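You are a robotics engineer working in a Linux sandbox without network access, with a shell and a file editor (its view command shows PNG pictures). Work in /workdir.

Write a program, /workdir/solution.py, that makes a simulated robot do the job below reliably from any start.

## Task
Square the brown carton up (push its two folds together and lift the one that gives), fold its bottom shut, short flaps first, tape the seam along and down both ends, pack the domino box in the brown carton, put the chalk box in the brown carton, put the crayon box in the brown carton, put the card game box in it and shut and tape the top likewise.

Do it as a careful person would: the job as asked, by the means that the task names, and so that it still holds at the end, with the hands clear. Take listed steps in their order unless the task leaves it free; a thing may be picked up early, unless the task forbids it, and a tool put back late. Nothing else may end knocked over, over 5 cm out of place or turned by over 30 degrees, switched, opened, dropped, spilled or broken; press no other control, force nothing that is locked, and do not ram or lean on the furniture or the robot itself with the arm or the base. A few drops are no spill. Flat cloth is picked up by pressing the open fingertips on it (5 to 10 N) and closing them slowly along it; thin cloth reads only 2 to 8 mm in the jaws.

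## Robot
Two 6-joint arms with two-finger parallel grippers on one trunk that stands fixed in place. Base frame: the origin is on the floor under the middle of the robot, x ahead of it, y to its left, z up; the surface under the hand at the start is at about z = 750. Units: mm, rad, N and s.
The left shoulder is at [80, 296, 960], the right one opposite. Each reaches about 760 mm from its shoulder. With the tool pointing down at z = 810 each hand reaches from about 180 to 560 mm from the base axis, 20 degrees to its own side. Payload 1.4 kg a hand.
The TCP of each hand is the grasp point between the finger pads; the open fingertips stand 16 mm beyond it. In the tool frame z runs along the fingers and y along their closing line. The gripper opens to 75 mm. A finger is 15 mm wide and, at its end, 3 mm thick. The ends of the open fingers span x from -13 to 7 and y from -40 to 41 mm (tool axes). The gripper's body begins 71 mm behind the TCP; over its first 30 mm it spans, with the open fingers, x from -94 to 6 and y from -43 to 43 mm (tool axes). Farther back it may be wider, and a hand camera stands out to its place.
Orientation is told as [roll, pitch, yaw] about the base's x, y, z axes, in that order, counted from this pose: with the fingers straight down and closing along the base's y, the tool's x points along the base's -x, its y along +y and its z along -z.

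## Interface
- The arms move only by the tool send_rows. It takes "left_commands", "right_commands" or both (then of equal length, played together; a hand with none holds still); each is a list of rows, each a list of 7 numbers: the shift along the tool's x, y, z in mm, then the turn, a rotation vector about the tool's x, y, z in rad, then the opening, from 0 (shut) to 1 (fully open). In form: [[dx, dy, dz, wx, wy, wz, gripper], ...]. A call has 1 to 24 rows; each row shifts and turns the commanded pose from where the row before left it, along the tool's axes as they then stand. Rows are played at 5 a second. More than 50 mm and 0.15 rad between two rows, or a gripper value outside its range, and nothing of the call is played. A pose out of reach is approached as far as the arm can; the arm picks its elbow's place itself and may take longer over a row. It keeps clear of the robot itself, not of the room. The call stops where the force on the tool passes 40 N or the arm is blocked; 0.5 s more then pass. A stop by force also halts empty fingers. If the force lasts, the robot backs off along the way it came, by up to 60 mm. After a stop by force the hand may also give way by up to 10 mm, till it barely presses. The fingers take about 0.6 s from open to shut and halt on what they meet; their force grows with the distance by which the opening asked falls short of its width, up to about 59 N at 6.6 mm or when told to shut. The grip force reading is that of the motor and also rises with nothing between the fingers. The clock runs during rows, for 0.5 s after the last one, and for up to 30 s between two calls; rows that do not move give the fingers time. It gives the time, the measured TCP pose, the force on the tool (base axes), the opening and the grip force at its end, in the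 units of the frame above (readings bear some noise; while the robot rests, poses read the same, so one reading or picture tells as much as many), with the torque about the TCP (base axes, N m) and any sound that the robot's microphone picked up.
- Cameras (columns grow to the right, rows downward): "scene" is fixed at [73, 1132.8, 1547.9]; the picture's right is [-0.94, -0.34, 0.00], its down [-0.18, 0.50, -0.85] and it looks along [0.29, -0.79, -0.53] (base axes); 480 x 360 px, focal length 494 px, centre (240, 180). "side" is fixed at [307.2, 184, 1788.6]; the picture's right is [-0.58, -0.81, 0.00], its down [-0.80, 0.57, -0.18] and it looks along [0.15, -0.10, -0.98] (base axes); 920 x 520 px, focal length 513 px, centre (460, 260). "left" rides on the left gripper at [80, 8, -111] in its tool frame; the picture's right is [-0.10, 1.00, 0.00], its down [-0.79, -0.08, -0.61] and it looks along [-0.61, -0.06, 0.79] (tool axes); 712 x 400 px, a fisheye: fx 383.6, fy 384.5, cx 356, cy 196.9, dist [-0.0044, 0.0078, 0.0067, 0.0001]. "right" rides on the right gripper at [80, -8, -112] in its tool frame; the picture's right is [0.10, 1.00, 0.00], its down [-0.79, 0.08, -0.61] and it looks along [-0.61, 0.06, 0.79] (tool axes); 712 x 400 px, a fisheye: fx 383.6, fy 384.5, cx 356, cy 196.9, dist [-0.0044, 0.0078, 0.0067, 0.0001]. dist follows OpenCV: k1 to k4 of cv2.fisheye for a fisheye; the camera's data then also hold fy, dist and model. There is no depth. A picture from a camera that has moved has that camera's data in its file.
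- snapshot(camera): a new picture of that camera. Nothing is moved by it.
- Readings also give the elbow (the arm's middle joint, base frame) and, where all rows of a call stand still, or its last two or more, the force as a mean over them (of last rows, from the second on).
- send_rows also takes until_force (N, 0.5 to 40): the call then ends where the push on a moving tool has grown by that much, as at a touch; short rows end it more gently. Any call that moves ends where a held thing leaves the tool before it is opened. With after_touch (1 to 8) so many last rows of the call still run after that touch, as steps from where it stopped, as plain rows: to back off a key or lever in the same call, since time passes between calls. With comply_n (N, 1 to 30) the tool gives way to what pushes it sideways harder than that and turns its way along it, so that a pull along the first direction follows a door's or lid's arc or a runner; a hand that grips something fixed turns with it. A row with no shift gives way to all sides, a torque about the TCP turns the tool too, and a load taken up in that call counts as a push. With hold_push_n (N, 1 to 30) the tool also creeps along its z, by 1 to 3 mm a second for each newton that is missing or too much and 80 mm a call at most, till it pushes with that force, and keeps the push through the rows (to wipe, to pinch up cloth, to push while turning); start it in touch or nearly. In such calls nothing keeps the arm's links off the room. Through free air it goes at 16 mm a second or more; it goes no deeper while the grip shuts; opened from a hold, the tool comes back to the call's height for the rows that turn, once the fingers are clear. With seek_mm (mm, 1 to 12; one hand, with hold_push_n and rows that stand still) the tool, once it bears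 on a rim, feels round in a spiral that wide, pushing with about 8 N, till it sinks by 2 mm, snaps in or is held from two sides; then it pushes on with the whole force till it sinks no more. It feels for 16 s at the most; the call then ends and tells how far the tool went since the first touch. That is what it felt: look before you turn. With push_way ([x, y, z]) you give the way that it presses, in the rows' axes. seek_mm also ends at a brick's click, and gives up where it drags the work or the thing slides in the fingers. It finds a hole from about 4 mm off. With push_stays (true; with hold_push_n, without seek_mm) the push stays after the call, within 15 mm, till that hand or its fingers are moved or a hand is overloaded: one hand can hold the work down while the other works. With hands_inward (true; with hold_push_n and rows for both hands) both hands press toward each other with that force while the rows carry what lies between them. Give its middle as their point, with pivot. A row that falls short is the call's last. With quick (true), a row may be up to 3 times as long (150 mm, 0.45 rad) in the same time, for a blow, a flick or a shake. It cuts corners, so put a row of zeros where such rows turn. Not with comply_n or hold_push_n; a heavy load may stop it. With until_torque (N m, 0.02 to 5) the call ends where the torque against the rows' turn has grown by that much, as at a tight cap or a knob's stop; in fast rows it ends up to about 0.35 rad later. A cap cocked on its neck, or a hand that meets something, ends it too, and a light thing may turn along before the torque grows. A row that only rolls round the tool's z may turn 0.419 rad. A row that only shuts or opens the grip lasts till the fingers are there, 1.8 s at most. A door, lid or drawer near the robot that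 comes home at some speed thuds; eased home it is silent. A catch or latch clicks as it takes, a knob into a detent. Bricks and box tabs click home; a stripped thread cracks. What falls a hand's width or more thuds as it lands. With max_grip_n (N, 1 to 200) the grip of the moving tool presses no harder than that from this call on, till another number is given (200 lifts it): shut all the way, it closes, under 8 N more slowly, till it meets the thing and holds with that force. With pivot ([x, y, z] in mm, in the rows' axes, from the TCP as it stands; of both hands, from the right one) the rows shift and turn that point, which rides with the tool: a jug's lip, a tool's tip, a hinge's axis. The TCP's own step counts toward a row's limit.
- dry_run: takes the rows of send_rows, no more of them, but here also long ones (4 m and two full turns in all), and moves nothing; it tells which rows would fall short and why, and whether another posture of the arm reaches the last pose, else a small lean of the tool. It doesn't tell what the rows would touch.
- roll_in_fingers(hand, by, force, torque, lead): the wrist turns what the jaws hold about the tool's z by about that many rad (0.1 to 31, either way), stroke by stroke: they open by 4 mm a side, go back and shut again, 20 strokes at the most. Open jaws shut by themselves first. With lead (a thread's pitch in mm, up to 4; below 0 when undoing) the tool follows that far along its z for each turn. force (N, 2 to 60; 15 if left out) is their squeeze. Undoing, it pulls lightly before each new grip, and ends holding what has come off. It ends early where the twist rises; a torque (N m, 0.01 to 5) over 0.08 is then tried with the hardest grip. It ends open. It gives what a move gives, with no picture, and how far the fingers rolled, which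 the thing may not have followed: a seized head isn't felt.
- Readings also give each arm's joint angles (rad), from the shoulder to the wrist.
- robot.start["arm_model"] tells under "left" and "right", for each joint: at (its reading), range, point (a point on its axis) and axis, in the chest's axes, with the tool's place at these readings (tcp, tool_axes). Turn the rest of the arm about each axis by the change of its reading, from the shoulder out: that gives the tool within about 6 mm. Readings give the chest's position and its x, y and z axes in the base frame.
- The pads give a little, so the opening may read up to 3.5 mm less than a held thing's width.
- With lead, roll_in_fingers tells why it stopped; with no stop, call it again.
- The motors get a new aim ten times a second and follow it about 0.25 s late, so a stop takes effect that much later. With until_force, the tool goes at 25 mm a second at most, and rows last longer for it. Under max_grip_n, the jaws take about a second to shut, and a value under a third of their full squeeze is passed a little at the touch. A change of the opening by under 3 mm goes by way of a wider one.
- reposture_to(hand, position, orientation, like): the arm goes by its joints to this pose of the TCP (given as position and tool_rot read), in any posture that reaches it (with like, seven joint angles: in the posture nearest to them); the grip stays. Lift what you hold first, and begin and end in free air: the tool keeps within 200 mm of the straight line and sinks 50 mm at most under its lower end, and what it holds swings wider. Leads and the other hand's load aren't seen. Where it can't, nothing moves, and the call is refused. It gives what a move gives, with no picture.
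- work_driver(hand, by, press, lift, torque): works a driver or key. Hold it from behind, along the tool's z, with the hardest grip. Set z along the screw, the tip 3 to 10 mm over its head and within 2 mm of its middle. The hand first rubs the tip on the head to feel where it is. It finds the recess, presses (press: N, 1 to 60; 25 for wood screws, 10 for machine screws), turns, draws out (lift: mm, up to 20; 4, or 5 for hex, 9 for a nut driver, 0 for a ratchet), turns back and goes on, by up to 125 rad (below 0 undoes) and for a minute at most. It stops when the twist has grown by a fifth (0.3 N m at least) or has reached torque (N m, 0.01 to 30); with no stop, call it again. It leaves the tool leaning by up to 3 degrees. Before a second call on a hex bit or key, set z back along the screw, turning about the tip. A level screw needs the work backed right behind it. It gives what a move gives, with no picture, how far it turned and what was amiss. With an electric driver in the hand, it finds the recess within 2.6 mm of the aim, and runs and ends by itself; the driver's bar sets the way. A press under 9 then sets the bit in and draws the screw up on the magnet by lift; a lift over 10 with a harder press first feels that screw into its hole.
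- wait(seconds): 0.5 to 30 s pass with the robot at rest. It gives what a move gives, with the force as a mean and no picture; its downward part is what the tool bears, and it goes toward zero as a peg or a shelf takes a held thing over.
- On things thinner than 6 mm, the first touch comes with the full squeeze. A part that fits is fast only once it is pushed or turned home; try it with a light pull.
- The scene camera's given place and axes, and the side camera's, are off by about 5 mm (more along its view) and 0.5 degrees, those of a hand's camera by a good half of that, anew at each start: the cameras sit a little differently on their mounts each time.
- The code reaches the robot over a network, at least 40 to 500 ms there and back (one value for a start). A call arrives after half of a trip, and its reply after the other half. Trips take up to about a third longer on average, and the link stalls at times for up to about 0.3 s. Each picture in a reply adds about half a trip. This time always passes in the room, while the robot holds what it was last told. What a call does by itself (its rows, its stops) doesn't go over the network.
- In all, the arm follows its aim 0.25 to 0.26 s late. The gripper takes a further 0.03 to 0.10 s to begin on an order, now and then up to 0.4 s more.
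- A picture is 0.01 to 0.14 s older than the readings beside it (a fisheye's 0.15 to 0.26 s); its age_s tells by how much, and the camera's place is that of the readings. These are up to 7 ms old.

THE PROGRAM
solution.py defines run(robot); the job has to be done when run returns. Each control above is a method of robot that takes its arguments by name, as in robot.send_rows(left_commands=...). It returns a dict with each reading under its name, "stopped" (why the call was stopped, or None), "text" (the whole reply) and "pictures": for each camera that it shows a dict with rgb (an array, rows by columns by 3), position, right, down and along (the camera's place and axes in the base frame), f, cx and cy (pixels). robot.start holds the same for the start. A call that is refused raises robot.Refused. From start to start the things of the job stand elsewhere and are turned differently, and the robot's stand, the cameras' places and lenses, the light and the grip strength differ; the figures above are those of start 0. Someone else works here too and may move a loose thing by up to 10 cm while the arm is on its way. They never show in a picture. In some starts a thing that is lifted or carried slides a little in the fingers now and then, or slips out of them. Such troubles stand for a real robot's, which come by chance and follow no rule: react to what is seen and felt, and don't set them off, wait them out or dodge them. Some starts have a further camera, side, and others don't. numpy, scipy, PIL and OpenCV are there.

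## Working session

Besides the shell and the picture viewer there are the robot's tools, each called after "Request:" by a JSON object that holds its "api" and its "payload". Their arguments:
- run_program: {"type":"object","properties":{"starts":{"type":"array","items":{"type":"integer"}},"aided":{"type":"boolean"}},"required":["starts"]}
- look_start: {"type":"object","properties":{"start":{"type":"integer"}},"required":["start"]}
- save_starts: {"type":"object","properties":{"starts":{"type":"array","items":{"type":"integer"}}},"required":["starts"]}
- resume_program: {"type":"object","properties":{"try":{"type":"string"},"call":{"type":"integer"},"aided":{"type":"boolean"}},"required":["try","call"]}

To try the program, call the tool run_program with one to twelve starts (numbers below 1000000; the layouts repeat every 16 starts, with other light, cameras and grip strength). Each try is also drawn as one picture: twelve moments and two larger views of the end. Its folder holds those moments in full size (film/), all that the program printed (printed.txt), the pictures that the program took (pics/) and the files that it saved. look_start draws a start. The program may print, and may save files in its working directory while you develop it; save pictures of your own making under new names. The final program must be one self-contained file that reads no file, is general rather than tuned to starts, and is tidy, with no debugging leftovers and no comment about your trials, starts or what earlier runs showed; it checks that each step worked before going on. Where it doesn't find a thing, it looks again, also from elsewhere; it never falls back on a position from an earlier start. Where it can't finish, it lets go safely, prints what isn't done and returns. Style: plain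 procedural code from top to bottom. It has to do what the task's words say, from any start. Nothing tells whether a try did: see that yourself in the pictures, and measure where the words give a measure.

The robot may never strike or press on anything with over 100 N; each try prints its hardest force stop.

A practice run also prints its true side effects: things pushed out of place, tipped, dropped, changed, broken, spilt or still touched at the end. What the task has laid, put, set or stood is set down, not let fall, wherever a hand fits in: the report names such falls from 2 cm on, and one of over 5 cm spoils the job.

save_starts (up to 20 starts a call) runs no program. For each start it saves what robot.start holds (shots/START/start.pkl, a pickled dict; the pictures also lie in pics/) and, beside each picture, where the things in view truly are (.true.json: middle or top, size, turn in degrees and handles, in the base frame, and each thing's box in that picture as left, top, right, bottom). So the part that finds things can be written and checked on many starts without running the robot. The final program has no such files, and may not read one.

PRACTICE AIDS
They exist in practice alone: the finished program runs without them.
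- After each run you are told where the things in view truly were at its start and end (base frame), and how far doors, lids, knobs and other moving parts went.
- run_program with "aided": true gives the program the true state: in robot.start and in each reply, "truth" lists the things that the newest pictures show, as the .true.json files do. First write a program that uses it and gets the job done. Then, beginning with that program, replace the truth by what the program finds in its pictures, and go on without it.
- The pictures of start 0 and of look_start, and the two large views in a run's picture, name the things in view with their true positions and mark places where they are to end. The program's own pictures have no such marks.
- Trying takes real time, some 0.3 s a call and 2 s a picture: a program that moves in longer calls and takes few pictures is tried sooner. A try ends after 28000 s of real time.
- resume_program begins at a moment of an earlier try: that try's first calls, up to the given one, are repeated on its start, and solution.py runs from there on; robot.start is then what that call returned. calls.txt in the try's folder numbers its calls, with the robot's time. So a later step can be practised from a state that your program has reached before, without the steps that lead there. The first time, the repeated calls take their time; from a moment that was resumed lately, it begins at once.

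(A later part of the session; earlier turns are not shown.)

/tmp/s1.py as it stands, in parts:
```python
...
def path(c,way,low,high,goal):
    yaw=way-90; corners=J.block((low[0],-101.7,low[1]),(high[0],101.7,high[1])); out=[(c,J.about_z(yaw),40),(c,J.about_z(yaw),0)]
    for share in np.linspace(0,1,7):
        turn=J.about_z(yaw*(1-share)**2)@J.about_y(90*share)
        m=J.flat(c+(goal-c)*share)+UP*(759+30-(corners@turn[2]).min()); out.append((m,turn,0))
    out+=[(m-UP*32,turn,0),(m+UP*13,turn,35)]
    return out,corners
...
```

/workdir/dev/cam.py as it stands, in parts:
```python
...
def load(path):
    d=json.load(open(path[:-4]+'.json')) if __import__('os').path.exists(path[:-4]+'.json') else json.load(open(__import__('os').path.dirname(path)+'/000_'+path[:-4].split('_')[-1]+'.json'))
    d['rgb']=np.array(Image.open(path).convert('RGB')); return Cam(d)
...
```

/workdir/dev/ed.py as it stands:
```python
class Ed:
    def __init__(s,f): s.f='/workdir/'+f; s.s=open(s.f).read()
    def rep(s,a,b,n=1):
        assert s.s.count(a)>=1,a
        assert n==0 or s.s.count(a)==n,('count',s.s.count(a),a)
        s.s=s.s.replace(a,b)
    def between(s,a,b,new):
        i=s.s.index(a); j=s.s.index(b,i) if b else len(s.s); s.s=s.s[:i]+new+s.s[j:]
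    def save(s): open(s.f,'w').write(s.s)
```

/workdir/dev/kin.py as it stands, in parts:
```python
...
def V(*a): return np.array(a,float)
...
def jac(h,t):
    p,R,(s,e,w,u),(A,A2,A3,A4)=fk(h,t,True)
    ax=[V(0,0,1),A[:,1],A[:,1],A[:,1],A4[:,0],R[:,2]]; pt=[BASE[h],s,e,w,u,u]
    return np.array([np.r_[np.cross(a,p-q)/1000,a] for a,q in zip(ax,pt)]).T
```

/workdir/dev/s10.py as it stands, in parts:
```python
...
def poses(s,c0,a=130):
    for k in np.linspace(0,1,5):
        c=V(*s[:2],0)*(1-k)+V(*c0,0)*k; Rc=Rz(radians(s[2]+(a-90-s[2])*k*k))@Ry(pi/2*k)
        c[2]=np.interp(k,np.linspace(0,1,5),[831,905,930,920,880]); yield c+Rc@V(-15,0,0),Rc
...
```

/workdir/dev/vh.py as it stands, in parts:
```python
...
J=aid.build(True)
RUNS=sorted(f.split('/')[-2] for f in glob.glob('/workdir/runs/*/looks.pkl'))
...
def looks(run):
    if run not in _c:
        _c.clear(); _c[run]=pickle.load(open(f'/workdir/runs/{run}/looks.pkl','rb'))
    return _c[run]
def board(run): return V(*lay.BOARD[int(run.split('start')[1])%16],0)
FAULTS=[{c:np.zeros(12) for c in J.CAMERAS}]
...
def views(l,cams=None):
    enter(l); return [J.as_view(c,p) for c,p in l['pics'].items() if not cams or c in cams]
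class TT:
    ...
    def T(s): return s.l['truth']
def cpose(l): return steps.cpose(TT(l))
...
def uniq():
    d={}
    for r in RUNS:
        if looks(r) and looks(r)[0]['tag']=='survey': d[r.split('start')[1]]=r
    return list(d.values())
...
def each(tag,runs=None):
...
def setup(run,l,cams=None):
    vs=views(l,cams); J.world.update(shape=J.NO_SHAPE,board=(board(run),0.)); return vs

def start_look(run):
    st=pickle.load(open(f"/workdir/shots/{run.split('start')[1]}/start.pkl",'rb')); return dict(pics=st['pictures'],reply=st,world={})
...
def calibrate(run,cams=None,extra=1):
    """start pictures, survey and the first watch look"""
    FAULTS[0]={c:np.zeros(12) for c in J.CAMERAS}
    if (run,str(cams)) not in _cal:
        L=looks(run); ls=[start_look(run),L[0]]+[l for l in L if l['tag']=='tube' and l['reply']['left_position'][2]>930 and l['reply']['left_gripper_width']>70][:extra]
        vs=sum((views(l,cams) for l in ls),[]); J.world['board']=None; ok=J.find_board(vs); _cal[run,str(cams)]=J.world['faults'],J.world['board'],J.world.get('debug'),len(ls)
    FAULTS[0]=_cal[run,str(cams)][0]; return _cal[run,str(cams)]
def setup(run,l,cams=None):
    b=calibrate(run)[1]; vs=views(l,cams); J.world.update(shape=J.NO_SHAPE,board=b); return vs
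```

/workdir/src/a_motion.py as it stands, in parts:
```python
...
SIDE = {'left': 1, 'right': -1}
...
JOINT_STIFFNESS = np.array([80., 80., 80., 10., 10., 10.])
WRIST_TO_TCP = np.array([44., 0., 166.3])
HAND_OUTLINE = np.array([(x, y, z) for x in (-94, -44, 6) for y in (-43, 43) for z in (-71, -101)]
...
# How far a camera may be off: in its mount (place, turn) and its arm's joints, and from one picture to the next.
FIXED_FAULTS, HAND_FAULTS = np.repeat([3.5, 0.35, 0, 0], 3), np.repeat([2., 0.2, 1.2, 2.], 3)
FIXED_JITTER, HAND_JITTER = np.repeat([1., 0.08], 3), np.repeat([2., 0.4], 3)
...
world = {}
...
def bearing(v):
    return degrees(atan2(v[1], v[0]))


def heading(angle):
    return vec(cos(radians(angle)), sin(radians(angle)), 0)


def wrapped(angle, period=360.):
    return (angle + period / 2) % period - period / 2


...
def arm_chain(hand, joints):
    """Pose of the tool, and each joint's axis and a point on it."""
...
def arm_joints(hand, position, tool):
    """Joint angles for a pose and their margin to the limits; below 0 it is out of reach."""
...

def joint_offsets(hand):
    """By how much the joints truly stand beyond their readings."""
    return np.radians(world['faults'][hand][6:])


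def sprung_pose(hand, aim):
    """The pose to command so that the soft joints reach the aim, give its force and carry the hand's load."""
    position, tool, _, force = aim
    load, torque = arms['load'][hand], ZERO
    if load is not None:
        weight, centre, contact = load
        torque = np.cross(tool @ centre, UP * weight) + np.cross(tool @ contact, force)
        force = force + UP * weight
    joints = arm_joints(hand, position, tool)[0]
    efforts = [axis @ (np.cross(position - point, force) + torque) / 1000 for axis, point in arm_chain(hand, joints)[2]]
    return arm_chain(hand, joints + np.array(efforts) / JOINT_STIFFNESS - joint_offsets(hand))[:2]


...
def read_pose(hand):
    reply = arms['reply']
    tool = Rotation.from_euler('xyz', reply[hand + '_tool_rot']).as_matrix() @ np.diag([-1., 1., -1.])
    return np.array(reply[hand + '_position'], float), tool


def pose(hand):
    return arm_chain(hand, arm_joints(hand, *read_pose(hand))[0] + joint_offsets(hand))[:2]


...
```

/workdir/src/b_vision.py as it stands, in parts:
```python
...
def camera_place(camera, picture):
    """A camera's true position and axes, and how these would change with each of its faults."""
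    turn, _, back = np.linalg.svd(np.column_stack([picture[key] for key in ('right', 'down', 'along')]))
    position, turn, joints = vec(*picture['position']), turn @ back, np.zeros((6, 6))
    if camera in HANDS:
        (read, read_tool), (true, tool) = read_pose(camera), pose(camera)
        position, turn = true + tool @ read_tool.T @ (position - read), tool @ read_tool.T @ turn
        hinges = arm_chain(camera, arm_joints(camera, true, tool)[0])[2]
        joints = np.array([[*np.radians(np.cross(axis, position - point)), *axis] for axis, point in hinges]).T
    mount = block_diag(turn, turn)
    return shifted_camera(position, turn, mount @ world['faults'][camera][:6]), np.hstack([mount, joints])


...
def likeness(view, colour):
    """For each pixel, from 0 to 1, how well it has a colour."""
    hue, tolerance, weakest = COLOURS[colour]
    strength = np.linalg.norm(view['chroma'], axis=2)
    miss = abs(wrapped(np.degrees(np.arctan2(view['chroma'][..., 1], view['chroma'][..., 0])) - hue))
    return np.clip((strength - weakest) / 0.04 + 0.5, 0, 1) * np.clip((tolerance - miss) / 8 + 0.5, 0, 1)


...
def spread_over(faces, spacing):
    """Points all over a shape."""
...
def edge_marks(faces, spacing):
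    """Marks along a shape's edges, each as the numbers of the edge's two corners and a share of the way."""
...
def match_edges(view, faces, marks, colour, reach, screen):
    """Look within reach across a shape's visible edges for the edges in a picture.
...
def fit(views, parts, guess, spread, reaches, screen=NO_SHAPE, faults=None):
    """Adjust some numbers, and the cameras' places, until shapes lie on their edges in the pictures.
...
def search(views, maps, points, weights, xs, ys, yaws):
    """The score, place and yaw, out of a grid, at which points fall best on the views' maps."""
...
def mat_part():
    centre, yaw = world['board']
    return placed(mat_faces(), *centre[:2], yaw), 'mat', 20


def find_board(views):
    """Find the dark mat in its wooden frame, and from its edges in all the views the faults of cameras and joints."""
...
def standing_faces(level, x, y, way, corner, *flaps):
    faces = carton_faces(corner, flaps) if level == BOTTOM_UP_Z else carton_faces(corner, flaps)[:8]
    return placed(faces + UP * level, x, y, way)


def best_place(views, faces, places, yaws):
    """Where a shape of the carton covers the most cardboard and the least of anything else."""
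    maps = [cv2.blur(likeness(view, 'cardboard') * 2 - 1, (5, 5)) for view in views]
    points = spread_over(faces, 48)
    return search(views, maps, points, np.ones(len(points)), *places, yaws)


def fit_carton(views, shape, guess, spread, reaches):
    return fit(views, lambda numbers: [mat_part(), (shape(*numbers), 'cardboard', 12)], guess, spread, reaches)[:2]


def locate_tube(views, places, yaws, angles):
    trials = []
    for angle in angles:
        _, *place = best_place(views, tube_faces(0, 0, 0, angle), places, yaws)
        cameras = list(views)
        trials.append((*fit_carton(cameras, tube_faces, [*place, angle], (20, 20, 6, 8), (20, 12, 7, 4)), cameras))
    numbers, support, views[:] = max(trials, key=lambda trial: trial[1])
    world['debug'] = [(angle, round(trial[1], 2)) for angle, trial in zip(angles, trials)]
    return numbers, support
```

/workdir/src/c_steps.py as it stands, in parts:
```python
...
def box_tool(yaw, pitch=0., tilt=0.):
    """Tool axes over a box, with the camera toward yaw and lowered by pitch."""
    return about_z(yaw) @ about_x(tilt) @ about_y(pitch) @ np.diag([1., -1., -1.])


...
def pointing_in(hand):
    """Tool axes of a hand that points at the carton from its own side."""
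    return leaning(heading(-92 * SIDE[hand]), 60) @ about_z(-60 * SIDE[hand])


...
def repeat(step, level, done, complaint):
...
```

```bash
cd /workdir; grep -n "pick_box" runs/052_start10/trace.txt | sed -n 8,26p | cut -c1-210 | sed 's/| C.*t [0-9?-]* [0-9?-]* [0-9?-]* [0-9?-]*//' ; echo; tail -3 runs/052_start24/trace.txt | cut -c1-260; grep "pick_box" runs/052_start16/trace.txt | wc -l
```

```text
20:37 t39 approach:88<pick_box:140 r[1 -3 5 F 0 1 1 w71]  cray 330 229 906 y163 t1 
21:38 t40 approach:89<pick_box:140 r[-1 -2 1 F -1 -0 0 w71]  
22:40 t42 pick_box:147 r[1 -1 -0 F -0 0 0 w71]  chal 357 -248 774 y-1 t0 
23:41 t43 pick_box:148 r[2 -0 16 F 0 -0 11 w71]  chal 367 -279 774 y-3 t0 
24:42 t44 pick_box:149 r[4 -1 32 F -0 2 23 w71]  
25:43 t48 pick_box:150 r[1 -1 4 F -1 1 1 w0]  chal 366 -253 783 y7 t83 
26:44 t50 pick_box:151 r[-2 -1 -2 F -1 1 -1 w0]  chal 366 -251 781 y7 t90 
27:45 t51 pick_box:155 r[0 0 2 F -1 -0 0 w71]  
28:46 t52 pick_box:156 r[-0 0 1 F 0 -0 -0 w75]  
29:47 t54 lift_away:93<pick_box:157 r[1 0 -2 F -0 0 0 w75]  
30:48 t56 pick_box:158 r[2 -0 -1 F -0 0 0 w75]  
31:49 t58 approach:88<pick_box:140 r[-1 -0 1 F -2 -0 -0 w71]  
32:50 t59 approach:89<pick_box:140 r[-1 1 3 F 1 0 0 w71]  
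33:52 t60 pick_box:147 r[-0 -1 2 F -1 -0 0 w71]  
34:53 t61 pick_box:148 r[-1 -0 2 F 0 0 0 w71]  
35:54 t63 pick_box:148 r[1 0 0 F 0 0 0 w71]  
36:55 t65 pick_box:150 r[-0 -1 -2 F 1 0 0 w30]  
37:56 t67 pick_box:151 r[-3 -0 -4 F -0 0 -1 w30]  chal 363 -251 833 y7 t90 
38:57 t68 pick_box:155 r[1 -1 2 F 0 0 -1 w30]  chal 366 -251 785 y7 t90 

76 t109  l[0 2 -2 F 2 0 -0 w48] r[1 -0 -4 F 2 -1 -1 w44] | C 390 9 765 top 1.00 -0.00 0.00 az 90 th 2 b 0 ? 0 ? t 0 ? ? ? 
77 t110   | C 390 9 765 top 1.00 -0.00 0.00 az 90 th 2 b 0 ? 0 ? t 0 ? ? ? 
78 t113  l[-48 8 -1 F 2 1 1 w14] r[-3 -55 -23 F -1 0 -1 w44] | C 390 10 765 top 1.00 -0.00 0.00 az 90 th 2 b ? -0 ? 0 t 0 ? 0 0 stopped in row 14 (left hand): the held thing left the tool; the commanded pose is now the measured one
29
```

```bash
cd /workdir; cat > dev/t15.py <<'P'
from vh import *
from scipy.optimize import least_squares
import os
def data(run):
    L=pickle.load(open(f'/workdir/runs/{run}/poses.pkl','rb')); D={}
    for l in L:
        for h,n in l['held'].items():
            if n in l['truth']:
                J.arms['reply']=l['reply']; q=J.arm_joints(h,*J.read_pose(h))[0]; t=l['truth'][n]
                D.setdefault(h,[]).append((q,np.array(t['centre']),t['yaw'],t.get('tilt',0),J.read_pose(h)))
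    return D
if __name__=='__main__':
  for run in sorted(glob.glob('/workdir/runs/052_*')):
    run=run.split('/')[-1]
    if not os.path.exists(f'/workdir/runs/{run}/poses.pkl'): continue
    for h,D in data(run).items():
        rel=np.array([(c-p)@R for q,c,y,t,(p,R) in D])
        def res(x):
            o=[]
            for q,c,y,t,_ in D:
                p,R,_=J.arm_chain(h,q+np.radians(np.r_[x[:5],0])); o+=list(p+R@x[5:8]-c)
            return np.r_[o,x[:5]/5]
        s=least_squares(res,np.zeros(8)); r=s.fun[:-5].reshape(-1,3)
        sd=np.sqrt(np.diag(np.linalg.inv(s.jac.T@s.jac)))*r.std()
        print(run[4:],h[0],len(D),'raw sd',rel.std(0),'off',np.round(s.x[:5],2).tolist(),'sd',np.round(sd[:5],2).tolist(),'res',r.std(0),s.x[5:])
P
cd dev; python t15.py
```

```text
start0 l 22 raw sd [3.1 2.5 2.4] off [-0.42, 0.96, -0.89, 1.26, -1.6] sd [0.11, 0.19, 0.3, 0.36, 0.29] res [1.2 2.  1.6] [ 1.8 -1.6 18.9]
start0 r 22 raw sd [2.2 2.3 3. ] off [-0.67, 0.89, -0.74, 0.9, -1.03] sd [0.1, 0.2, 0.31, 0.36, 0.26] res [1.2 2.  1.6] [ 0.4  2.  18.2]
start16 l 22 raw sd [3.  2.6 2.2] off [-0.42, 0.94, -0.89, 1.29, -1.57] sd [0.11, 0.19, 0.3, 0.36, 0.3] res [1.1 2.1 1.4] [-1.5 -1.5 10. ]
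start16 r 22 raw sd [2.4 2.5 2.2] off [-0.61, 0.74, -0.56, 0.73, -0.73] sd [0.09, 0.18, 0.28, 0.32, 0.23] res [1.2 1.9 1.2] [ 2.3  2.2 14.4]
start25 l 22 raw sd [4.3 4.2 3.2] off [0.52, 1.75, -1.95, 2.77, -0.09] sd [0.17, 0.29, 0.43, 0.51, 0.43] res [1.8 2.7 2.4] [-10.3  -2.4  13.3]
start25 r 22 raw sd [1.4 1.1 1.1] off [0.28, 0.18, 0.13, -0.06, 0.56] sd [0.05, 0.09, 0.15, 0.18, 0.13] res [0.7 1.  0.6] [-3.8 -0.1 12.8]
start3 l 22 raw sd [2.6 2.6 3.4] off [-0.65, -1.57, 2.26, -2.82, -0.63] sd [0.12, 0.21, 0.3, 0.37, 0.31] res [1.1 1.5 2.2] [ 2.8  0.8 10.6]
start3 r 22 raw sd [1.6 1.6 3.1] off [0.8, -0.78, 1.43, -1.57, 1.47] sd [0.08, 0.14, 0.24, 0.28, 0.2] res [0.9 1.3 1.4] [ 4.  -0.5 12.1]
start5 l 22 raw sd [4.  4.  3.3] off [0.76, 1.71, -1.95, 2.7, 0.99] sd [0.14, 0.27, 0.42, 0.5, 0.39] res [2.  2.2 2.5] [-3.  -0.7 18.2]
start5 r 22 raw sd [1.8 1.2 1.4] off [0.34, -0.05, 0.7, -0.74, 0.22] sd [0.05, 0.1, 0.16, 0.19, 0.13] res [0.8 1.2 0.5] [-1.5 -2.3 13. ]
start8 l 22 raw sd [2.8 3.  2.5] off [-0.42, 0.98, -1.01, 1.49, -1.89] sd [0.1, 0.18, 0.28, 0.34, 0.27] res [1.5 1.7 1.5] [-4.2 -1.8 16.2]
start8 r 22 raw sd [2.4 3.3 3.9] off [0.46, -1.37, 1.87, -2.13, 1.2] sd [0.17, 0.31, 0.48, 0.59, 0.42] res [1.5 2.8 3.3] [ 1.3  2.  11.6]
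```

```bash
cd /workdir/dev; cat > t16.py <<'P'
from t15 import *
def grav(h,q):
    p,R,H=J.arm_chain(h,q); 
    # masses: upper, fore, wrist, hand
    pts=[((H[1][1]+H[2][1])/2,1.2,2),((H[2][1]+H[3][1])/2,1.0,3),(H[4][1],0.5,5),(p+R@V(-30,0,-100),0.8,6)]
    return np.array([sum(a@np.cross(c-o,V(0,0,-9.81*m))/1000 for c,m,k in pts if k>i) for i,(a,o) in enumerate(H)])
MODELS={
 'none':(0,lambda x,q,g,dq:np.zeros(6)),
 'off':(6,lambda x,q,g,dq:x),
 'off+gain':(12,lambda x,q,g,dq:x[:6]+x[6:]*q),
 'off+grav':(12,lambda x,q,g,dq:x[:6]+x[6:]*g/V(1,5,3,1,1,0.3)),
 'off+dir':(12,lambda x,q,g,dq:x[:6]+x[6:]*np.sign(dq)),
 'off+sg':(12,lambda x,q,g,dq:x[:6]+x[6:]*np.sign(g)),
}
out={}
for run in sorted(glob.glob('/workdir/runs/052_*')):
    run=run.split('/')[-1]
    if not os.path.exists(f'/workdir/runs/{run}/poses.pkl'): continue
    for h,D in data(run).items():
        G=[grav(h,d[0]) for d in D]; line=[]
        for name,(n,f) in MODELS.items():
            def res(x):
                o=[]
                for i,(q,c,y,t,_) in enumerate(D):
                    if i==0: continue
                    p,R,_=J.arm_chain(h,q+np.radians(f(x[3:],q,G[i],q-D[i-1][0]))); o+=list(p+R@x[:3]-c)
                return np.r_[o,x[3:]/5]
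            s=least_squares(res,np.zeros(3+n)); r=s.fun[:63]; line.append(f'{name} {np.sqrt((r**2).sum()/(63-3-n)):.2f}')
        print(run[4:],h[0],*line)
P
python t16.py; python - <<'P'
import pickle
L=pickle.load(open('/workdir/runs/052_start25/poses.pkl','rb'))
import sys; sys.path.insert(0,'/workdir/dev')
from vh import *
for l in L[:4]:
    J.arms['reply']=l['reply']; print(np.round(l['reply']['left_joint angles'],3).tolist(), np.round(J.arm_joints('left',*J.read_pose('left'))[0],3).tolist(), l['truth'].get('crayon box'))
P
```

```text
start0 l none 2.71 off 1.76 off+gain 0.71 off+grav 1.44 off+dir 1.22 off+sg 1.73
start0 r none 2.54 off 1.79 off+gain 1.17 off+grav 1.57 off+dir 1.46 off+sg 1.83
start16 l none 2.70 off 1.84 off+gain 0.72 off+grav 1.53 off+dir 1.19 off+sg 1.82
start16 r none 2.47 off 1.64 off+gain 0.95 off+grav 1.35 off+dir 1.09 off+sg 1.58
start25 l none 4.10 off 2.66 off+gain 1.17 off+grav 2.01 off+dir 1.91 off+sg 2.62
start25 r none 1.26 off 0.87 off+gain 0.77 off+grav 0.75 off+dir 0.69 off+sg 0.73
start3 l none 3.03 off 1.89 off+gain 1.02 off+grav 1.32 off+dir 1.75 off+sg 1.96
start3 r none 2.30 off 1.38 off+gain 1.10 off+grav 1.11 off+dir 1.26 off+sg 1.37
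start5 l none 3.96 off 2.58 off+gain 1.03 off+grav 1.67 off+dir 2.23 off+sg 2.47
start5 r none 1.54 off 0.93 off+gain 0.91 off+grav 0.94 off+dir 0.83 off+sg 0.91
start8 l none 2.85 off 1.73 off+gain 0.79 off+grav 1.21 off+dir 1.39 off+sg 1.61
start8 r none 3.34 off 2.97 off+gain 1.45 off+grav 2.08 off+dir 2.72 off+sg 3.06
[0.066, 0.117, 0.0, 1.974, 0.627, 1.553, -0.716] [-0.067, 0.119, 1.971, 0.629, 0.017, 0.715] {'name': 'crayon box', 'centre': [431.0, 295.0, 906.0], 'size': [95.0, 50.0, 28.0], 'yaw': 136.0, 'tilt': 23, 'foot_top_z': [872.0, 940.0]}
[0.344, 0.463, 0.0, 1.585, 0.597, 1.698, -0.22] [-0.345, 0.463, 1.586, 0.597, -0.127, 0.22] {'name': 'crayon box', 'centre': [513.0, 175.0, 894.0], 'size': [95.0, 50.0, 28.0], 'yaw': 150.0, 'tilt': 28, 'foot_top_z': [856.0, 931.0]}
[0.403, 0.733, 0.0, 1.194, 1.255, 1.553, 0.543] [-0.403, 0.733, 1.194, 1.255, 0.018, -0.543] {'name': 'crayon box', 'centre': [429.0, 128.0, 877.0], 'size': [95.0, 50.0, 28.0], 'yaw': -168.0, 'tilt': 4, 'foot_top_z': [859.0, 894.0]}
[0.269, 0.209, 0.0, 1.801, 0.326, 1.227, -0.105] [-0.269, 0.209, 1.799, 0.329, 0.343, 0.104] {'name': 'crayon box', 'centre': [500.0, 124.0, 965.0], 'size': [95.0, 50.0, 28.0], 'yaw': 162.0, 'tilt': 48, 'foot_top_z': [916.0, 1013.0]}
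```

```bash
cd /workdir/dev; cat > t17.py <<'P'
from t16_ import *
Q0=V(0,0.3,1.5,0.8,0,0)
def run_model(h,D,f,n,prior,ori=True):
    G=[grav(h,d[0]) for d in D]
    y0=None
    def pred(x,i):
        q=D[i][0]; p,R,_=J.arm_chain(h,q+np.radians(f(x[6:],q,G[i],q-D[i-1][0]))); B=R@Rot.from_rotvec(np.radians(x[3:6])).as_matrix()
        return p+R@x[:3],B
    def res(x):
        o=[]
        for i,(q,c,y,t,_) in enumerate(D):
            if i==0: continue
            p,B=pred(x,i); o+=list(p-c)+[J.wrapped(J.bearing(B[:,0])-y,180)*(1 if t<40 else 0.1),np.degrees(np.arccos(-B[2,2]))-t]
        return np.r_[o,x[6:]/prior]
    s=least_squares(res,np.zeros(6+n)); r=s.fun[:5*(len(D)-1)].reshape(-1,5); return s,r
if __name__=='__main__':
  for run in sorted(glob.glob('/workdir/runs/052_*')):
    run=run.split('/')[-1]
    if not os.path.exists(f'/workdir/runs/{run}/poses.pkl'): continue
    for h,D in data(run).items():
        s,r=run_model(h,D,lambda x,q,g,dq:x[:6]+x[6:]*(q-Q0),12,4)
        print(run[9:].rjust(2),h[0],'off',s.x[6:12],'gain',s.x[12:],'res',r.std(0),'box',s.x[:6])
P
sed -n '1,/^out={}/p' t16.py > t16_.py; python t17.py
```

```text
 0 l off [-0.4  1.4 -1.6  2.1 -1.4  0. ] gain [-1.4 -0.6  0.  -0.7 -0.5  0.2] res [0.6 0.8 0.6 0.4 0.4] box [ 1.3 -1.7 19.5  0.2 -4.1 -1.9]
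 0 r off [-0.5  1.3 -0.5  0.4 -1.   0. ] gain [-1.1 -0.5  0.3  0.4  1.   0.3] res [0.9 1.  1.2 0.5 1.2] box [-0.1  1.4 15.7 -0.1 -4.   2.2]
16 l off [-0.5  1.5 -1.6  2.  -1.4 -0. ] gain [-1.5 -0.6  0.1 -0.5 -0.3  0.2] res [0.7 0.7 0.7 0.3 0.5] box [-2.  -1.7  9.4  1.2 -1.7 -0.8]
16 r off [-0.5  1.  -0.9  1.1 -0.8  0. ] gain [-1.1 -0.5  0.1 -0.4  0.1  0.1] res [0.8 1.  0.6 0.2 0.4] box [ 1.9  1.6 14.2  0.  -0.9  1.6]
25 l off [ 0.2  2.6 -2.5  3.1 -0.3 -0. ] gain [-2.2 -1.5  0.1 -0.3  0.1  0.6] res [1.1 1.2 0.9 0.5 0.5] box [-11.   -2.5  10.2  -0.   -2.2  -3.2]
25 r off [0.3 0.1 0.1 0.  0.5 0. ] gain [-0.3  0.1 -0.1 -0.5  0.  -0.2] res [0.6 0.8 0.5 0.2 0.3] box [-3.7 -0.3 13.4 -1.1 -0.7 -0.1]
 3 l off [-0.4 -2.4  2.9 -3.1 -0.3 -0. ] gain [ 1.1  1.2 -0.5 -0.4  0.1 -0. ] res [1.1 0.8 0.8 0.4 0.3] box [ 3.2  0.6 13.3  2.7  0.8 -0.1]
 3 r off [ 0.7 -1.5  1.8 -1.7  1.3  0. ] gain [ 0.3  0.6 -0.4 -0.8 -0.4 -0.2] res [1.1 1.1 0.8 0.3 0.4] box [ 4.4 -0.5 14.4 -2.1  1.3  0.9]
 5 l off [ 0.5  2.5 -2.5  2.9  0.9 -0. ] gain [-1.9 -1.4  0.1 -0.5  0.2  0.6] res [0.9 1.  0.9 0.3 0.5] box [ -3.4  -1.2  15.6  -0.2 -10.7  -0.5]
 5 r off [ 0.4 -0.3  0.6 -0.4  0.2 -0. ] gain [-0.3 -0.  -0.2 -0.5 -0.5 -0. ] res [0.9 0.9 0.5 0.4 0.3] box [-1.5 -2.4 14.6  1.3  0.5 -0.8]
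 8 l off [-0.6  1.4 -1.5  1.7 -1.9 -0. ] gain [-1.4 -0.6  0.2 -0.5 -0.   0.3] res [0.7 0.7 0.7 0.2 0.4] box [-4.3 -1.9 14.9  1.2 -9.8 -1.5]
 8 r off [ 0.3 -3.1  3.4 -3.1  1.1 -0. ] gain [ 1.7  1.1 -1.2 -1.1 -0.8 -0.4] res [1.5 0.9 1.3 0.4 0.5] box [ 2.2  2.4 14.8 -0.9  3.6  1.5]
```

```bash
cd /workdir/dev; cat > t18.py <<'P'
from t16_ import *
def run_model(h,D,f,n,prior):
    G=[grav(h,d[0]) for d in D]
    def pred(x,i):
        p,R=f(x[6:],D[i][0],G[i],D[i][0]-D[i-1][0]); B=R@Rot.from_rotvec(np.radians(x[3:6])).as_matrix()
        return p+R@x[:3],B
    def res(x):
        o=[]
        for i,(q,c,y,t,_) in enumerate(D):
            if i==0: continue
            p,B=pred(x,i); o+=list(p-c)+[J.wrapped(J.bearing(B[:,0])-y,180)*(1 if t<40 else 0.1),np.degrees(np.arccos(-B[2,2]))-t]
        return np.r_[o,x[6:]/prior]
    s=least_squares(res,np.zeros(6+n)); r=s.fun[:5*(len(D)-1)].reshape(-1,5); return s,r
def ch(h,q,d,t=0):
    p,R,_=J.arm_chain(h,q+np.radians(d)); return p+t,R
if __name__=='__main__':
  for run in sorted(glob.glob('/workdir/runs/052_*')):
    run=run.split('/')[-1]
    if not os.path.exists(f'/workdir/runs/{run}/poses.pkl'): continue
    for h,D in data(run).items():
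        s,r=run_model(h,D,lambda x,q,g,dq:ch(h,q,x[:6],x[6:9]),9,np.r_[[4]*6,[30]*3])
        print(run[9:].rjust(2),h[0],'off',s.x[6:11],'t',s.x[12:],'res',r.std(0),'box',s.x[:3])
        s,r=run_model(h,D,lambda x,q,g,dq:ch(h,q,x[:6]+x[9:15]*g/V(1,5,3,1,1,0.3)+x[15:21]*np.sign(dq),x[6:9]),21,np.r_[[4]*6,[30]*3,[1]*12])
        print('     off',s.x[6:11],'t',s.x[12:15],'res',r.std(0),'g',s.x[16:20],'dir',np.round(s.x[21:27],2).tolist())
P
python t18.py
```

```text
 0 l off [-0.4 -0.1  0.1  2.1 -1.3] t [ 8.7 -0.4 -3.5] res [0.6 0.8 0.5 0.3 0.4] box [ 1.7 -1.1 16.9]
     off [-0.3 -0.7  0.1  2.2 -1.3] t [ 8.2 -0.6 -4.8] res [0.3 0.4 0.3 0.2 0.3] g [ 0.2 -0.1  0.4  0.6] dir [-0.12, -0.01, -0.01, -0.01, -0.02, -0.11]
 0 r off [-0.4 -0.1  1.5  0.1 -1.1] t [ 7.2 -1.9  2.9] res [1.1 1.  1.1 0.5 1.2] box [ 0.   1.5 17.8]
     off [-0.5 -0.6  0.2  0.3 -1.1] t [ 6.  -1.3  0.2] res [0.8 0.8 1.  0.4 1.2] g [ 0.2  0.6 -0.2 -0.5] dir [-0.11, -0.05, -0.01, -0.07, -0.04, 0.25]
16 l off [-0.4 -0.1  0.3  2.1 -1.3] t [ 9.1 -0.6 -2.8] res [0.6 0.9 0.6 0.3 0.3] box [-1.6 -1.   7.7]
     off [-0.3 -0.7  0.   2.2 -1.3] t [ 8.1 -0.5 -4.2] res [0.4 0.3 0.3 0.3 0.3] g [ 0.3 -0.1  0.3  0.3] dir [-0.14, -0.02, 0.02, -0.01, -0.08, -0.01]
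16 r off [-0.2 -0.3  0.9  0.7 -0.8] t [ 6.9 -2.5 -0.9] res [0.7 1.1 0.6 0.2 0.3] box [ 1.9  1.8 13.4]
     off [-0.3 -0.8  0.6  1.1 -0.8] t [ 6.  -2.2 -3. ] res [0.4 0.3 0.3 0.2 0.3] g [ 0.3 -0.2  0.4  0.2] dir [-0.15, -0.04, 0.01, -0.04, 0.01, 0.01]
25 l off [-0.1 -0.4  0.5  3.2  0.3] t [14.7  3.4 -4.3] res [0.7 0.9 0.7 0.3 0.3] box [-10.4  -2.    9.3]
     off [-0.  -0.8  0.3  3.3  0.4] t [13.6  3.6 -5. ] res [0.3 0.2 0.3 0.3 0.2] g [ 0.3 -0.1  0.3 -0.2] dir [-0.18, -0.07, 0.0, -0.03, -0.19, 0.06]
25 r off [0.3 0.  0.1 0.1 0.6] t [ 0.4  0.4 -1.6] res [0.7 1.  0.6 0.2 0.3] box [-3.7 -0.1 12.7]
     off [ 0.2 -0.9  0.1  0.5  0.5] t [ 0.6  0.9 -4.4] res [0.4 0.5 0.5 0.2 0.3] g [ 0.3 -0.2  0.5 -0.1] dir [-0.1, -0.02, 0.0, -0.0, -0.06, -0.02]
 3 l off [-0.3 -0.2 -0.2 -2.3 -0.6] t [-10.7  -0.8  -1.5] res [0.6 0.8 0.6 0.3 0.3] box [ 2.7  0.5 13.4]
     off [-0.3 -0.7 -0.5 -2.3 -0.5] t [-11.8  -0.7  -1.5] res [0.4 0.4 0.3 0.2 0.2] g [0.3 0.1 0.4 0.2] dir [-0.13, -0.03, 0.01, 0.01, -0.07, -0.04]
 3 r off [ 0.4 -0.3  0.5 -1.6  1.6] t [-5.2  2.7 -0.9] res [0.7 1.  0.6 0.3 0.4] box [ 4.3 -0.5 12.8]
     off [ 0.3 -1.2  0.4 -1.4  1.5] t [-5.   3.2 -3.3] res [0.4 0.5 0.4 0.2 0.4] g [ 0.3 -0.1  0.5  0.2] dir [-0.11, -0.02, -0.02, 0.01, -0.05, -0.0]
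 5 l off [ 0.4 -0.4  0.4  3.2  1.3] t [13.8  1.4 -4.6] res [0.9 0.9 0.6 0.2 0.2] box [-3.1 -0.3 14.9]
     off [ 0.6 -0.8 -0.2  3.4  1.2] t [12.7  0.8 -6.5] res [0.3 0.3 0.3 0.1 0.2] g [ 0.2  0.   0.4 -0.3] dir [-0.16, -0.05, -0.05, -0.0, -0.15, 0.11]
 5 r off [ 0.1 -0.3  0.5 -0.2  0.4] t [ 0.8  2.5 -2.8] res [0.5 1.  0.5 0.4 0.4] box [-1.5 -2.6 13. ]
     off [ 0.  -1.4  0.8 -0.2  0.3] t [ 1.9  3.  -2.7] res [0.3 0.6 0.4 0.4 0.3] g [ 0.3 -0.   0.5  0.7] dir [-0.08, -0.01, -0.03, -0.02, -0.0, -0.1]
 8 l off [-0.4 -0.3  0.6  1.6 -1.7] t [ 8.6 -0.7 -1.7] res [0.8 0.9 0.5 0.2 0.3] box [-4.  -1.3 14.1]
     off [-0.3 -0.9  0.2  1.9 -1.8] t [ 7.9 -1.3 -4.3] res [0.3 0.4 0.3 0.2 0.3] g [ 0.3 -0.   0.4  0.1] dir [-0.14, -0.02, 0.0, -0.01, -0.06, 0.04]
 8 r off [ 0.5  0.3 -1.  -2.6  1.3] t [-15.3  -1.7  -3.6] res [0.5 0.9 0.4 0.2 0.3] box [ 2.   2.2 11.6]
     off [ 0.4 -0.5 -0.7 -2.5  1.2] t [-14.6  -1.3  -3.7] res [0.4 0.6 0.3 0.2 0.3] g [ 0.2 -0.1  0.4  0.5] dir [-0.09, -0.0, -0.01, -0.01, 0.01, -0.04]
```

```bash
cd /workdir/dev; cat > t19.py <<'P'
from t18 import *
S=[]
for run in sorted(glob.glob('/workdir/runs/052_*')):
    run=run.split('/')[-1]
    if not os.path.exists(f'/workdir/runs/{run}/poses.pkl'): continue
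    st=start_look(run)
    for h,D in data(run).items():
        if (run[9:],h)==('0','right'): continue
        s,r=run_model(h,D,lambda x,q,g,dq:ch(h,q,x[:6]+V(0,0.27,-0.03,0.4,0.3,0)*g/V(1,5,3,1,1,0.3)+V(-.12,-.03,0,0,-.06,0)*np.sign(dq),x[6:9]),9,np.r_[[4]*6,[30]*3])
        J.arms['reply']=st['reply']; q0=J.arm_joints(h,*J.read_pose(h))[0]; off=np.r_[s.x[6:11],0]; t=s.x[12:]
        e=lambda q:ch(h,q,off+V(0,0.27,-0.03,0.4,0.3,0)*grav(h,q)/V(1,5,3,1,1,0.3),t)[0]-ch(h,q,0)[0]
        qq=lambda p:J.arm_joints(h,V(*p),J.box_tool(180))[0]
        print(run[9:].rjust(2),h[0],'off',np.round(off[:5],2).tolist(),'t',t,'res',r.std(0)[:3],'err at start',e(q0),'work',e(qq((400,J.SIDE[h]*100,800))),e(qq((400,J.SIDE[h]*300,800))),'q0',q0)
        S.append((h,off,t))
pickle.dump(S,open('/tmp/S.pkl','wb'))
P
python t19.py
```

```text
 0 l off [-0.34, -0.68, -0.03, 2.09, -1.27] t [ 7.9 -0.4 -4.1] res [0.3 0.4 0.3] err at start [ 0.2  3.6 -0.7] work [ 1.7  4.5 -1.5] [ 0.5  1.3 -0.8] q0 [-0.2  0.1  1.7  1.3 -0.  -0.2]
16 l off [-0.34, -0.7, 0.09, 2.08, -1.3] t [ 8.3 -0.6 -3.6] res [0.4 0.3 0.3] err at start [ 0.9 -5.7 -0.1] work [ 1.5  4.7 -1.3] [ 0.2  1.2 -0.5] q0 [ 0.9  0.   1.8  1.3 -0.   0.9]
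16 r off [-0.31, -0.89, 0.56, 1.03, -0.85] t [ 6.2 -2.4 -2.6] res [0.4 0.4 0.3] err at start [ 1.6 -6.5 -0.7] work [ 0.7 -4.9 -0.7] [-0.1 -1.7 -0.7] q0 [ 0.8  0.4  1.4  1.4 -0.   0.8]
25 l off [-0.01, -0.89, 0.35, 3.26, 0.38] t [14.1  3.4 -4.8] res [0.4 0.3 0.4] err at start [-0.6  6.  -0.5] work [ 0.9  8.9 -0.5] [-0.1  2.2 -0.3] q0 [-0.3  0.2  1.6  1.3  0.  -0.3]
25 r off [0.18, -0.69, -0.12, 0.35, 0.55] t [ 0.2  0.8 -3.4] res [0.4 0.5 0.5] err at start [ 0.1 -0.3 -1.1] work [ 0.5  0.5 -1.6] [ 0.7  0.2 -1.2] q0 [0.8 0.3 1.5 1.3 0.  0.8]
 3 l off [-0.27, -0.74, -0.27, -2.27, -0.5] t [-11.4  -0.8  -1.7] res [0.4 0.4 0.3] err at start [-0.8 -3.7 -0.4] work [-0.7 -6.8 -0.6] [ 1.2 -1.  -0.5] q0 [-0.3  0.2  1.6  1.3  0.  -0.3]
 3 r off [0.35, -0.99, 0.27, -1.43, 1.54] t [-5.5  3.1 -2.7] res [0.4 0.5 0.5] err at start [-0.2  4.8 -1.7] work [ 0.9  4.1 -1.6] [ 0.8  0.8 -1.2] q0 [ 0.8  0.3  1.5  1.3 -0.   0.8]
 5 l off [0.53, -0.96, 0.03, 3.46, 1.3] t [13.3  1.  -6.4] res [0.5 0.4 0.3] err at start [-0.5  4.4 -0.2] work [ 1.9  6.7 -0.2] [ 0.5  0.2 -0.5] q0 [-0.3  0.3  1.5  1.3  0.  -0.3]
 5 r off [0.02, -1.05, 0.59, -0.13, 0.33] t [ 1.1  2.9 -2.6] res [0.3 0.7 0.4] err at start [-1.1  3.  -1.4] work [ 0.5  1.6 -1.1] [-0.1  2.  -0.9] q0 [-0.4  0.1  1.6  1.4  0.  -0.4]
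 8 l off [-0.35, -0.85, 0.26, 1.82, -1.74] t [ 8.  -1.2 -3.6] res [0.3 0.4 0.3] err at start [ 0.9  4.6 -0.8] work [ 2.2  4.9 -1.2] [ 0.3  1.8 -0.3] q0 [-0.3  0.3  1.5  1.3 -0.  -0.3]
 8 r off [0.43, -0.45, -0.91, -2.53, 1.19] t [-15.1  -1.4  -3.5] res [0.3 0.6 0.4] err at start [-3.7  7.8 -0.9] work [-0.4  5.8 -2.3] [ 2.  -2.1 -2. ] q0 [0.8 0.3 1.6 1.3 0.  0.7]
```

```bash
cd /workdir/dev; cat > t20.py <<'P'
from t18 import *
S=[]
for run in sorted(glob.glob('/workdir/runs/052_*')):
    run=run.split('/')[-1]
    if not os.path.exists(f'/workdir/runs/{run}/poses.pkl'): continue
    for h,D in data(run).items():
        if (run[9:],h)==('0','right'): continue
        s,r=run_model(h,D,lambda x,q,g,dq:ch(h,q,x[:6]+V(-.12,-.03,0,0,-.06,0)*np.sign(dq),x[6:9]),9,np.r_[[4]*6,[30]*3])
        S.append((run,h,np.r_[s.x[6:11],0],s.x[12:]))
def res(x):
    o=[]
    for run,h,off,t in S:
        q=V(x[0]*J.SIDE[h],x[1],x[2],x[3],0,x[4]*J.SIDE[h]); o+=list(ch(h,q,off,t)[0]-ch(h,q,0)[0]-x[5:8])
    return np.r_[o,(x[:5]-V(0,0.5,1.5,1.1,0))*1]
s=least_squares(res,V(0,0.5,1.5,1.1,0,0,0,0)); print(np.round(s.x,2).tolist(),s.fun[:-5].reshape(-1,3).std(0),J.arm_chain('left',V(*s.x[:4],0,0))[0],sum(s.x[1:4]))
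O=np.array([a[2] for a in S]); print(O.mean(0),O.std(0)); print(s.fun[:-5].reshape(-1,3).T)
pickle.dump(S,open('/tmp/S.pkl','wb'))
P
python t20.py
```

```text
[0.07, 0.85, 1.05, 1.21, 0.1, -0.51, -0.04, -1.83] [0.2 1.3 0.4] [493.8 332.5 871.1] 3.102866841665144
[ 0.  -0.  -0.   0.6 -0.   0. ] [0.3 0.2 0.5 2.  1.1 0. ]
[[-0.2 -0.3  0.4 -0.2 -0.1  0.3  0.4 -0.3  0.1 -0.1  0.1]
 [ 0.2  0.1 -1.8  1.2  0.4 -0.5  0.8 -0.   1.9  0.6 -2.8]
 [-0.3 -0.  -0.3  0.2 -0.4  1.1  0.1  0.1 -0.2  0.4 -0.7]]
```

```bash
cd /workdir; cat > /tmp/e.py <<'P'
import sys; sys.path.insert(0,'/workdir/dev')
from ed import Ed
e=Ed('src/a_motion.py')
e.rep("WRIST_TO_TCP =","GAUGED_JOINTS = np.array([0., 0.8, 1.1, 1.24, 0., 0.])\nWRIST_TO_TCP =")
e.rep("FIXED_FAULTS, HAND_FAULTS = np.repeat([3.5, 0.35, 0, 0], 3), np.repeat([2., 0.2, 1.2, 2.], 3)",
"FIXED_FAULTS = np.array([3., 3., 5., 0.35, 0.35, 0.35, 0, 0, 0, 0, 0, 0])\nHAND_FAULTS = np.array([2., 2., 3., 0.25, 0.25, 0.25, 0.35, 0.25, 0.5, 2.2, 1.6, 2.])")
e.between("def joint_offsets(hand):","def sprung_pose",'''def arm_errors(hand):
    """By how much the joints truly stand beyond their readings, and the shift that hides this where the arm was gauged."""
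    offsets = np.radians(world['faults'][hand][6:])
    return offsets, arm_chain(hand, GAUGED_JOINTS)[0] - arm_chain(hand, GAUGED_JOINTS + offsets)[0]


''')
e.rep('''    joints = arm_joints(hand, position, tool)[0]
    efforts = [axis @ (np.cross(position - point, force) + torque) / 1000 for axis, point in arm_chain(hand, joints)[2]]
    return arm_chain(hand, joints + np.array(efforts) / JOINT_STIFFNESS - joint_offsets(hand))[:2]''',
'''    offsets, shift = arm_errors(hand)
    joints = arm_joints(hand, position - shift, tool)[0]
    efforts = [axis @ (np.cross(position - point, force) + torque) / 1000 for axis, point in arm_chain(hand, joints)[2]]
    return arm_chain(hand, joints + np.array(efforts) / JOINT_STIFFNESS - offsets)[:2]''')
e.rep('''    return arm_chain(hand, arm_joints(hand, *read_pose(hand))[0] + joint_offsets(hand))[:2]''',
'''    offsets, shift = arm_errors(hand)
    position, tool, _ = arm_chain(hand, arm_joints(hand, *read_pose(hand))[0] + offsets)
    return position + shift, tool''')
e.save()
e=Ed('src/b_vision.py')
e.rep('''        hinges = arm_chain(camera, arm_joints(camera, true, tool)[0])[2]
        joints = np.array([[*np.radians(np.cross(axis, position - point)), *axis] for axis, point in hinges]).T
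''','''        hinges = arm_chain(camera, arm_joints(camera, true, tool)[0])[2]
        gauged, _, gauged_hinges = arm_chain(camera, GAUGED_JOINTS)
        joints = np.array([[*np.radians(np.cross(axis, position - point) - np.cross(gauged_axis, gauged - gauged_point)), *axis]
                           for (axis, point), (gauged_axis, gauged_point) in zip(hinges, gauged_hinges)]).T
''')
e.save()
P
python /tmp/e.py; grep -n joint_offsets -r src dev/*.py; cd dev; cat > t21.py <<'P'
from vh import *
S={(a[0],a[1]):a for a in pickle.load(open('/tmp/S.pkl','rb'))}
runs=sorted(r for r in RUNS if r.startswith('052'))
for name,tags in (('A',['survey']),('AB',['survey','calB']),('ABC',['survey','calB','calC']),('ABE',['survey','calB','calE']),('all',['survey','calB','calC','calE','calF','calD'])):
    E=[];B=[];T=[]; t0=time.time()
    for run in runs:
        FAULTS[0]={c:np.zeros(12) for c in J.CAMERAS}
        vs=views(start_look(run))+sum((views(l,J.HANDS) for l in looks(run) if l['tag'] in tags),[]); J.world['board']=None; ok=J.find_board(vs)
        B.append([*(J.world['board'][0]-board(run))[:2],J.world['board'][1],J.world['debug']])
        for h in J.HANDS:
            if (run,h) in S:
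                off=S[run,h][2]; E.append(J.world['faults'][h][6:]-off)
                o,sh=J.arm_errors(h)
                for p,R in (((400,J.SIDE[h]*100,800),J.box_tool(180)),((400,J.SIDE[h]*100,880),J.pointing_in(h))):
                    q=J.arm_joints(h,V(*p),R)[0]; T.append([J.arm_chain(h,q+o)[0]+sh-(J.arm_chain(h,q+np.radians(off))[0]+S[run,h][3]),J.arm_chain(h,q)[0]-(J.arm_chain(h,q+np.radians(off))[0]+S[run,h][3])])
    E=np.array(E);B=np.array(B);T=np.array(T)
    print(name,'joint err mean',np.round(E.mean(0),2).tolist(),'sd',np.round(E.std(0),2).tolist(),'board',B.mean(0),B.std(0),'min sup %.2f'%B[:,3].min(),'tcp err',T[:,0].mean(0),T[:,0].std(0),'raw',T[:,1].std(0),'%.1fs'%((time.time()-t0)/len(runs)))
P
python t21.py
```

```text
dev/t13.py:14:        q=J.arm_joints(h,*aim[:2])[0]; tip=lambda q:(lambda p,R:p+R[:,2]*16)(*J.arm_chain(h,q)[:2]); out.append((tip(q+J.joint_offsets(h))-tip(q))[2])
dev/t2.py:7:        q=J.arm_joints(h,V(400,J.SIDE[h]*80,830),J.box_tool(180))[0]; tips.append(J.arm_chain(h,q+J.joint_offsets(h))[0]-J.arm_chain(h,q)[0])
A joint err mean [-0.01, 0.02, 0.06, -0.14, 0.04, -0.7] sd [0.35, 0.2, 0.43, 0.33, 0.26, 1.89] board [-2.  -1.5 -0.1  0.9] [0.8 1.9 0.1 0. ] min sup 0.80 tcp err [ 0.8 -0.3  2.1] [1.1 1.2 1.1] raw [1.7 3.9 1.8] 1.0s
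AB joint err mean [0.0, 0.02, 0.04, -0.2, 0.11, -0.62] sd [0.35, 0.2, 0.43, 0.33, 0.25, 1.88] board [-2.9 -1.9 -0.1  0.9] [0.8 2.1 0.1 0. ] min sup 0.83 tcp err [ 0.7 -0.3  2.3] [1.2 1.3 1.1] raw [1.7 3.9 1.8] 1.2s
ABC joint err mean [0.01, 0.01, 0.02, -0.17, 0.1, -0.63] sd [0.35, 0.2, 0.42, 0.27, 0.24, 1.91] board [-3.1 -1.6 -0.1  0.9] [0.6 2.  0.1 0. ] min sup 0.83 tcp err [ 0.8 -0.2  2.3] [1.  1.3 1.1] raw [1.7 3.9 1.8] 1.6s
ABE joint err mean [-0.01, 0.02, 0.04, -0.15, 0.07, -0.67] sd [0.33, 0.2, 0.42, 0.26, 0.19, 1.88] board [-2.7 -1.  -0.1  0.9] [0.5 1.6 0.1 0. ] min sup 0.85 tcp err [ 0.8 -0.2  2.1] [1.  1.3 1.1] raw [1.7 3.9 1.8] 1.6s
all joint err mean [-0.02, -0.03, -0.05, -0.08, 0.03, -0.71] sd [0.31, 0.2, 0.42, 0.25, 0.16, 1.96] board [-2.3 -1.  -0.1  0.9] [0.6 1.2 0.1 0. ] min sup 0.85 tcp err [ 0.9 -0.2  2.1] [1.  1.3 1.1] raw [1.7 3.9 1.8] 2.4s
```

```bash
cd /workdir; cat > /tmp/e.py <<'P'
import sys; sys.path.insert(0,'/workdir/dev')
from ed import Ed
e=Ed('src/b_vision.py')
e.between("def best_place(","",'''def best_place(views, faces, places, yaws):
    """Where a shape of the carton covers the most cardboard and the least of anything else."""
    maps = [cv2.blur(likeness(view, 'cardboard') * 2 - 1, (5, 5)) for view in views]
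    points = spread_over(faces, 48)
    return search(views, maps, points, np.ones(len(points)), *places, yaws)[1:]


def fit_carton(views, shape, guess, spread, reaches=(20, 12, 7, 4)):
    """The support and the numbers of a shape of the carton, and the views as adjusted to it."""
    views = list(views)
    numbers, support, _ = fit(views, lambda numbers: [mat_part(), (shape(*numbers), 'cardboard', 12)], guess, spread, reaches)
    return support, tuple(numbers), views


def flap_angles(views, shape, numbers):
    """For each upper flap in turn, the angle at which the pictures show its edges best."""
    numbers = list(numbers)
    for flap in (0, 2, 1, 3):
        scores = []
        for numbers[4 + flap] in range(-12, 130, 4):
            faces = shape(*numbers)
            marks = edge_marks(faces, 12)
            marks = marks[marks[:, 0] // 4 == 4 + flap]
            scores.append((sum((match_edges(view, faces, marks, 'cardboard', 3, faces)[3] - 0.4).sum() for view in views), numbers[4 + flap]))
        numbers[4 + flap] = max(scores)[1]
    return numbers
''')
e.save()
P
python /tmp/e.py; cd dev; python - <<'P'
import re
s=open('vh.py').read()
s=s.replace("ls=[start_look(run),L[0]]+[l for l in L if l['tag']=='tube' and l['reply']['left_position'][2]>930 and l['reply']['left_gripper_width']>70][:extra]","ls=[start_look(run),L[0]]+[l for l in L if l['tag']=='calB']")
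open('vh.py','w').write(s)
P
cat > t22.py <<'P'
from vh import *
import os
def tstand(l,level):
    c,R,th=cpose(l); end='bottom' if level>850 else 'top'; g=lambda n:l['alltruth'].get(f'brown carton {n} {end} flap',{'now':np.nan})['now']
    way=degrees(atan2(R[1,1],R[0,1]))%180; al=J.heading(way); ac=J.heading(way+90)
    # order: long(+y), short(-x), long(-y), short(+x)
    ln=('back','front') if R[:,2]@ac>0 else ('front','back'); sh=('right','left') if R[:,1]@al>0 else ('left','right')
    return V(c[0],c[1],way,90,g(ln[0]),g(sh[0]),g(ln[1]),g(sh[1])),c[2],R
if __name__=='__main__':
  for run in uniq():
    n=0
    for r,i,l in each('carton',[run]):
        if not os.path.exists(f"/workdir/shots/{run.split('start')[1]}"): continue
        level=float(l['tag'].split()[1]); t,z,R=tstand(l,level)
        if abs(z-level)>10 or abs(R[2,0])<0.95: continue
        vs=setup(run,l); shape=lambda *a:J.standing_faces(level,*a); t0=time.time()
        fl=np.nan_to_num(t[4:],nan=90)
        s,n1,v2=J.fit_carton(vs,shape,[t[0]+8,t[1]-8,t[2]+4,90,*fl],(20,20,8,1.5,6,6,6,6))
        n2=J.flap_angles(v2,shape,n1)
        print(run,i,f'{s:.2f}',(V(*n1)-t)[:3],'true',t[4:].round(),'fit',V(*n1[4:]).round(),'scan',n2[4:],f'{time.time()-t0:.1f}s',flush=True)
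P
python -c "
from vh import *
print(uniq()); print([(r,sum(l['tag'].startswith('carton') for l in looks(r)),looks(r)[0]['tag'] if looks(r) else '') for r in RUNS if r<'052'])"
```

```text
['049_start14', '041_start9', '052_start0', '052_start3', '052_start5', '041_start7', '049_start11', '049_start15', '052_start16', '049_start23', '052_start25', '052_start10', '052_start24', '052_start8']
[('036_start14', 0, ''), ('036_start9', 0, ''), ('037_start14', 3, 'survey'), ('037_start9', 3, 'survey'), ('038_start1', 0, ''), ('038_start14', 0, ''), ('038_start5', 0, ''), ('038_start8', 0, ''), ('038_start9', 0, ''), ('039_start24', 0, ''), ('039_start40', 0, ''), ('039_start56', 0, ''), ('039_start72', 0, ''), ('039_start8', 0, ''), ('039_start88', 0, ''), ('040_start0', 0, 'survey'), ('040_start14', 0, 'survey'), ('040_start3', 0, 'survey'), ('040_start5', 4, 'survey'), ('040_start7', 0, 'survey'), ('040_start9', 0, 'survey'), ('041_start0', 1, 'survey'), ('041_start14', 1, 'survey'), ('041_start7', 0, 'survey'), ('041_start9', 1, 'survey'), ('042_start9', 0, ''), ('043_start9', 0, ''), ('044_start11', 0, 'survey'), ('044_start14', 4, 'survey'), ('044_start15', 4, 'survey'), ('044_start16', 0, 'survey'), ('044_start23', 0, 'survey'), ('044_start25', 4, 'survey'), ('045_start14', 0, ''), ('046_start14', 0, ''), ('047_start14', 0, ''), ('048_start11', 0, 'survey'), ('048_start14', 4, 'survey'), ('048_start15', 4, 'survey'), ('048_start16', 4, 'survey'), ('048_start23', 0, 'survey'), ('048_start25', 4, 'survey'), ('049_start11', 0, 'survey'), ('049_start14', 4, 'survey'), ('049_start15', 0, 'survey'), ('049_start16', 15, 'survey'), ('049_start23', 4, 'survey'), ('049_start25', 8, 'survey')]
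```

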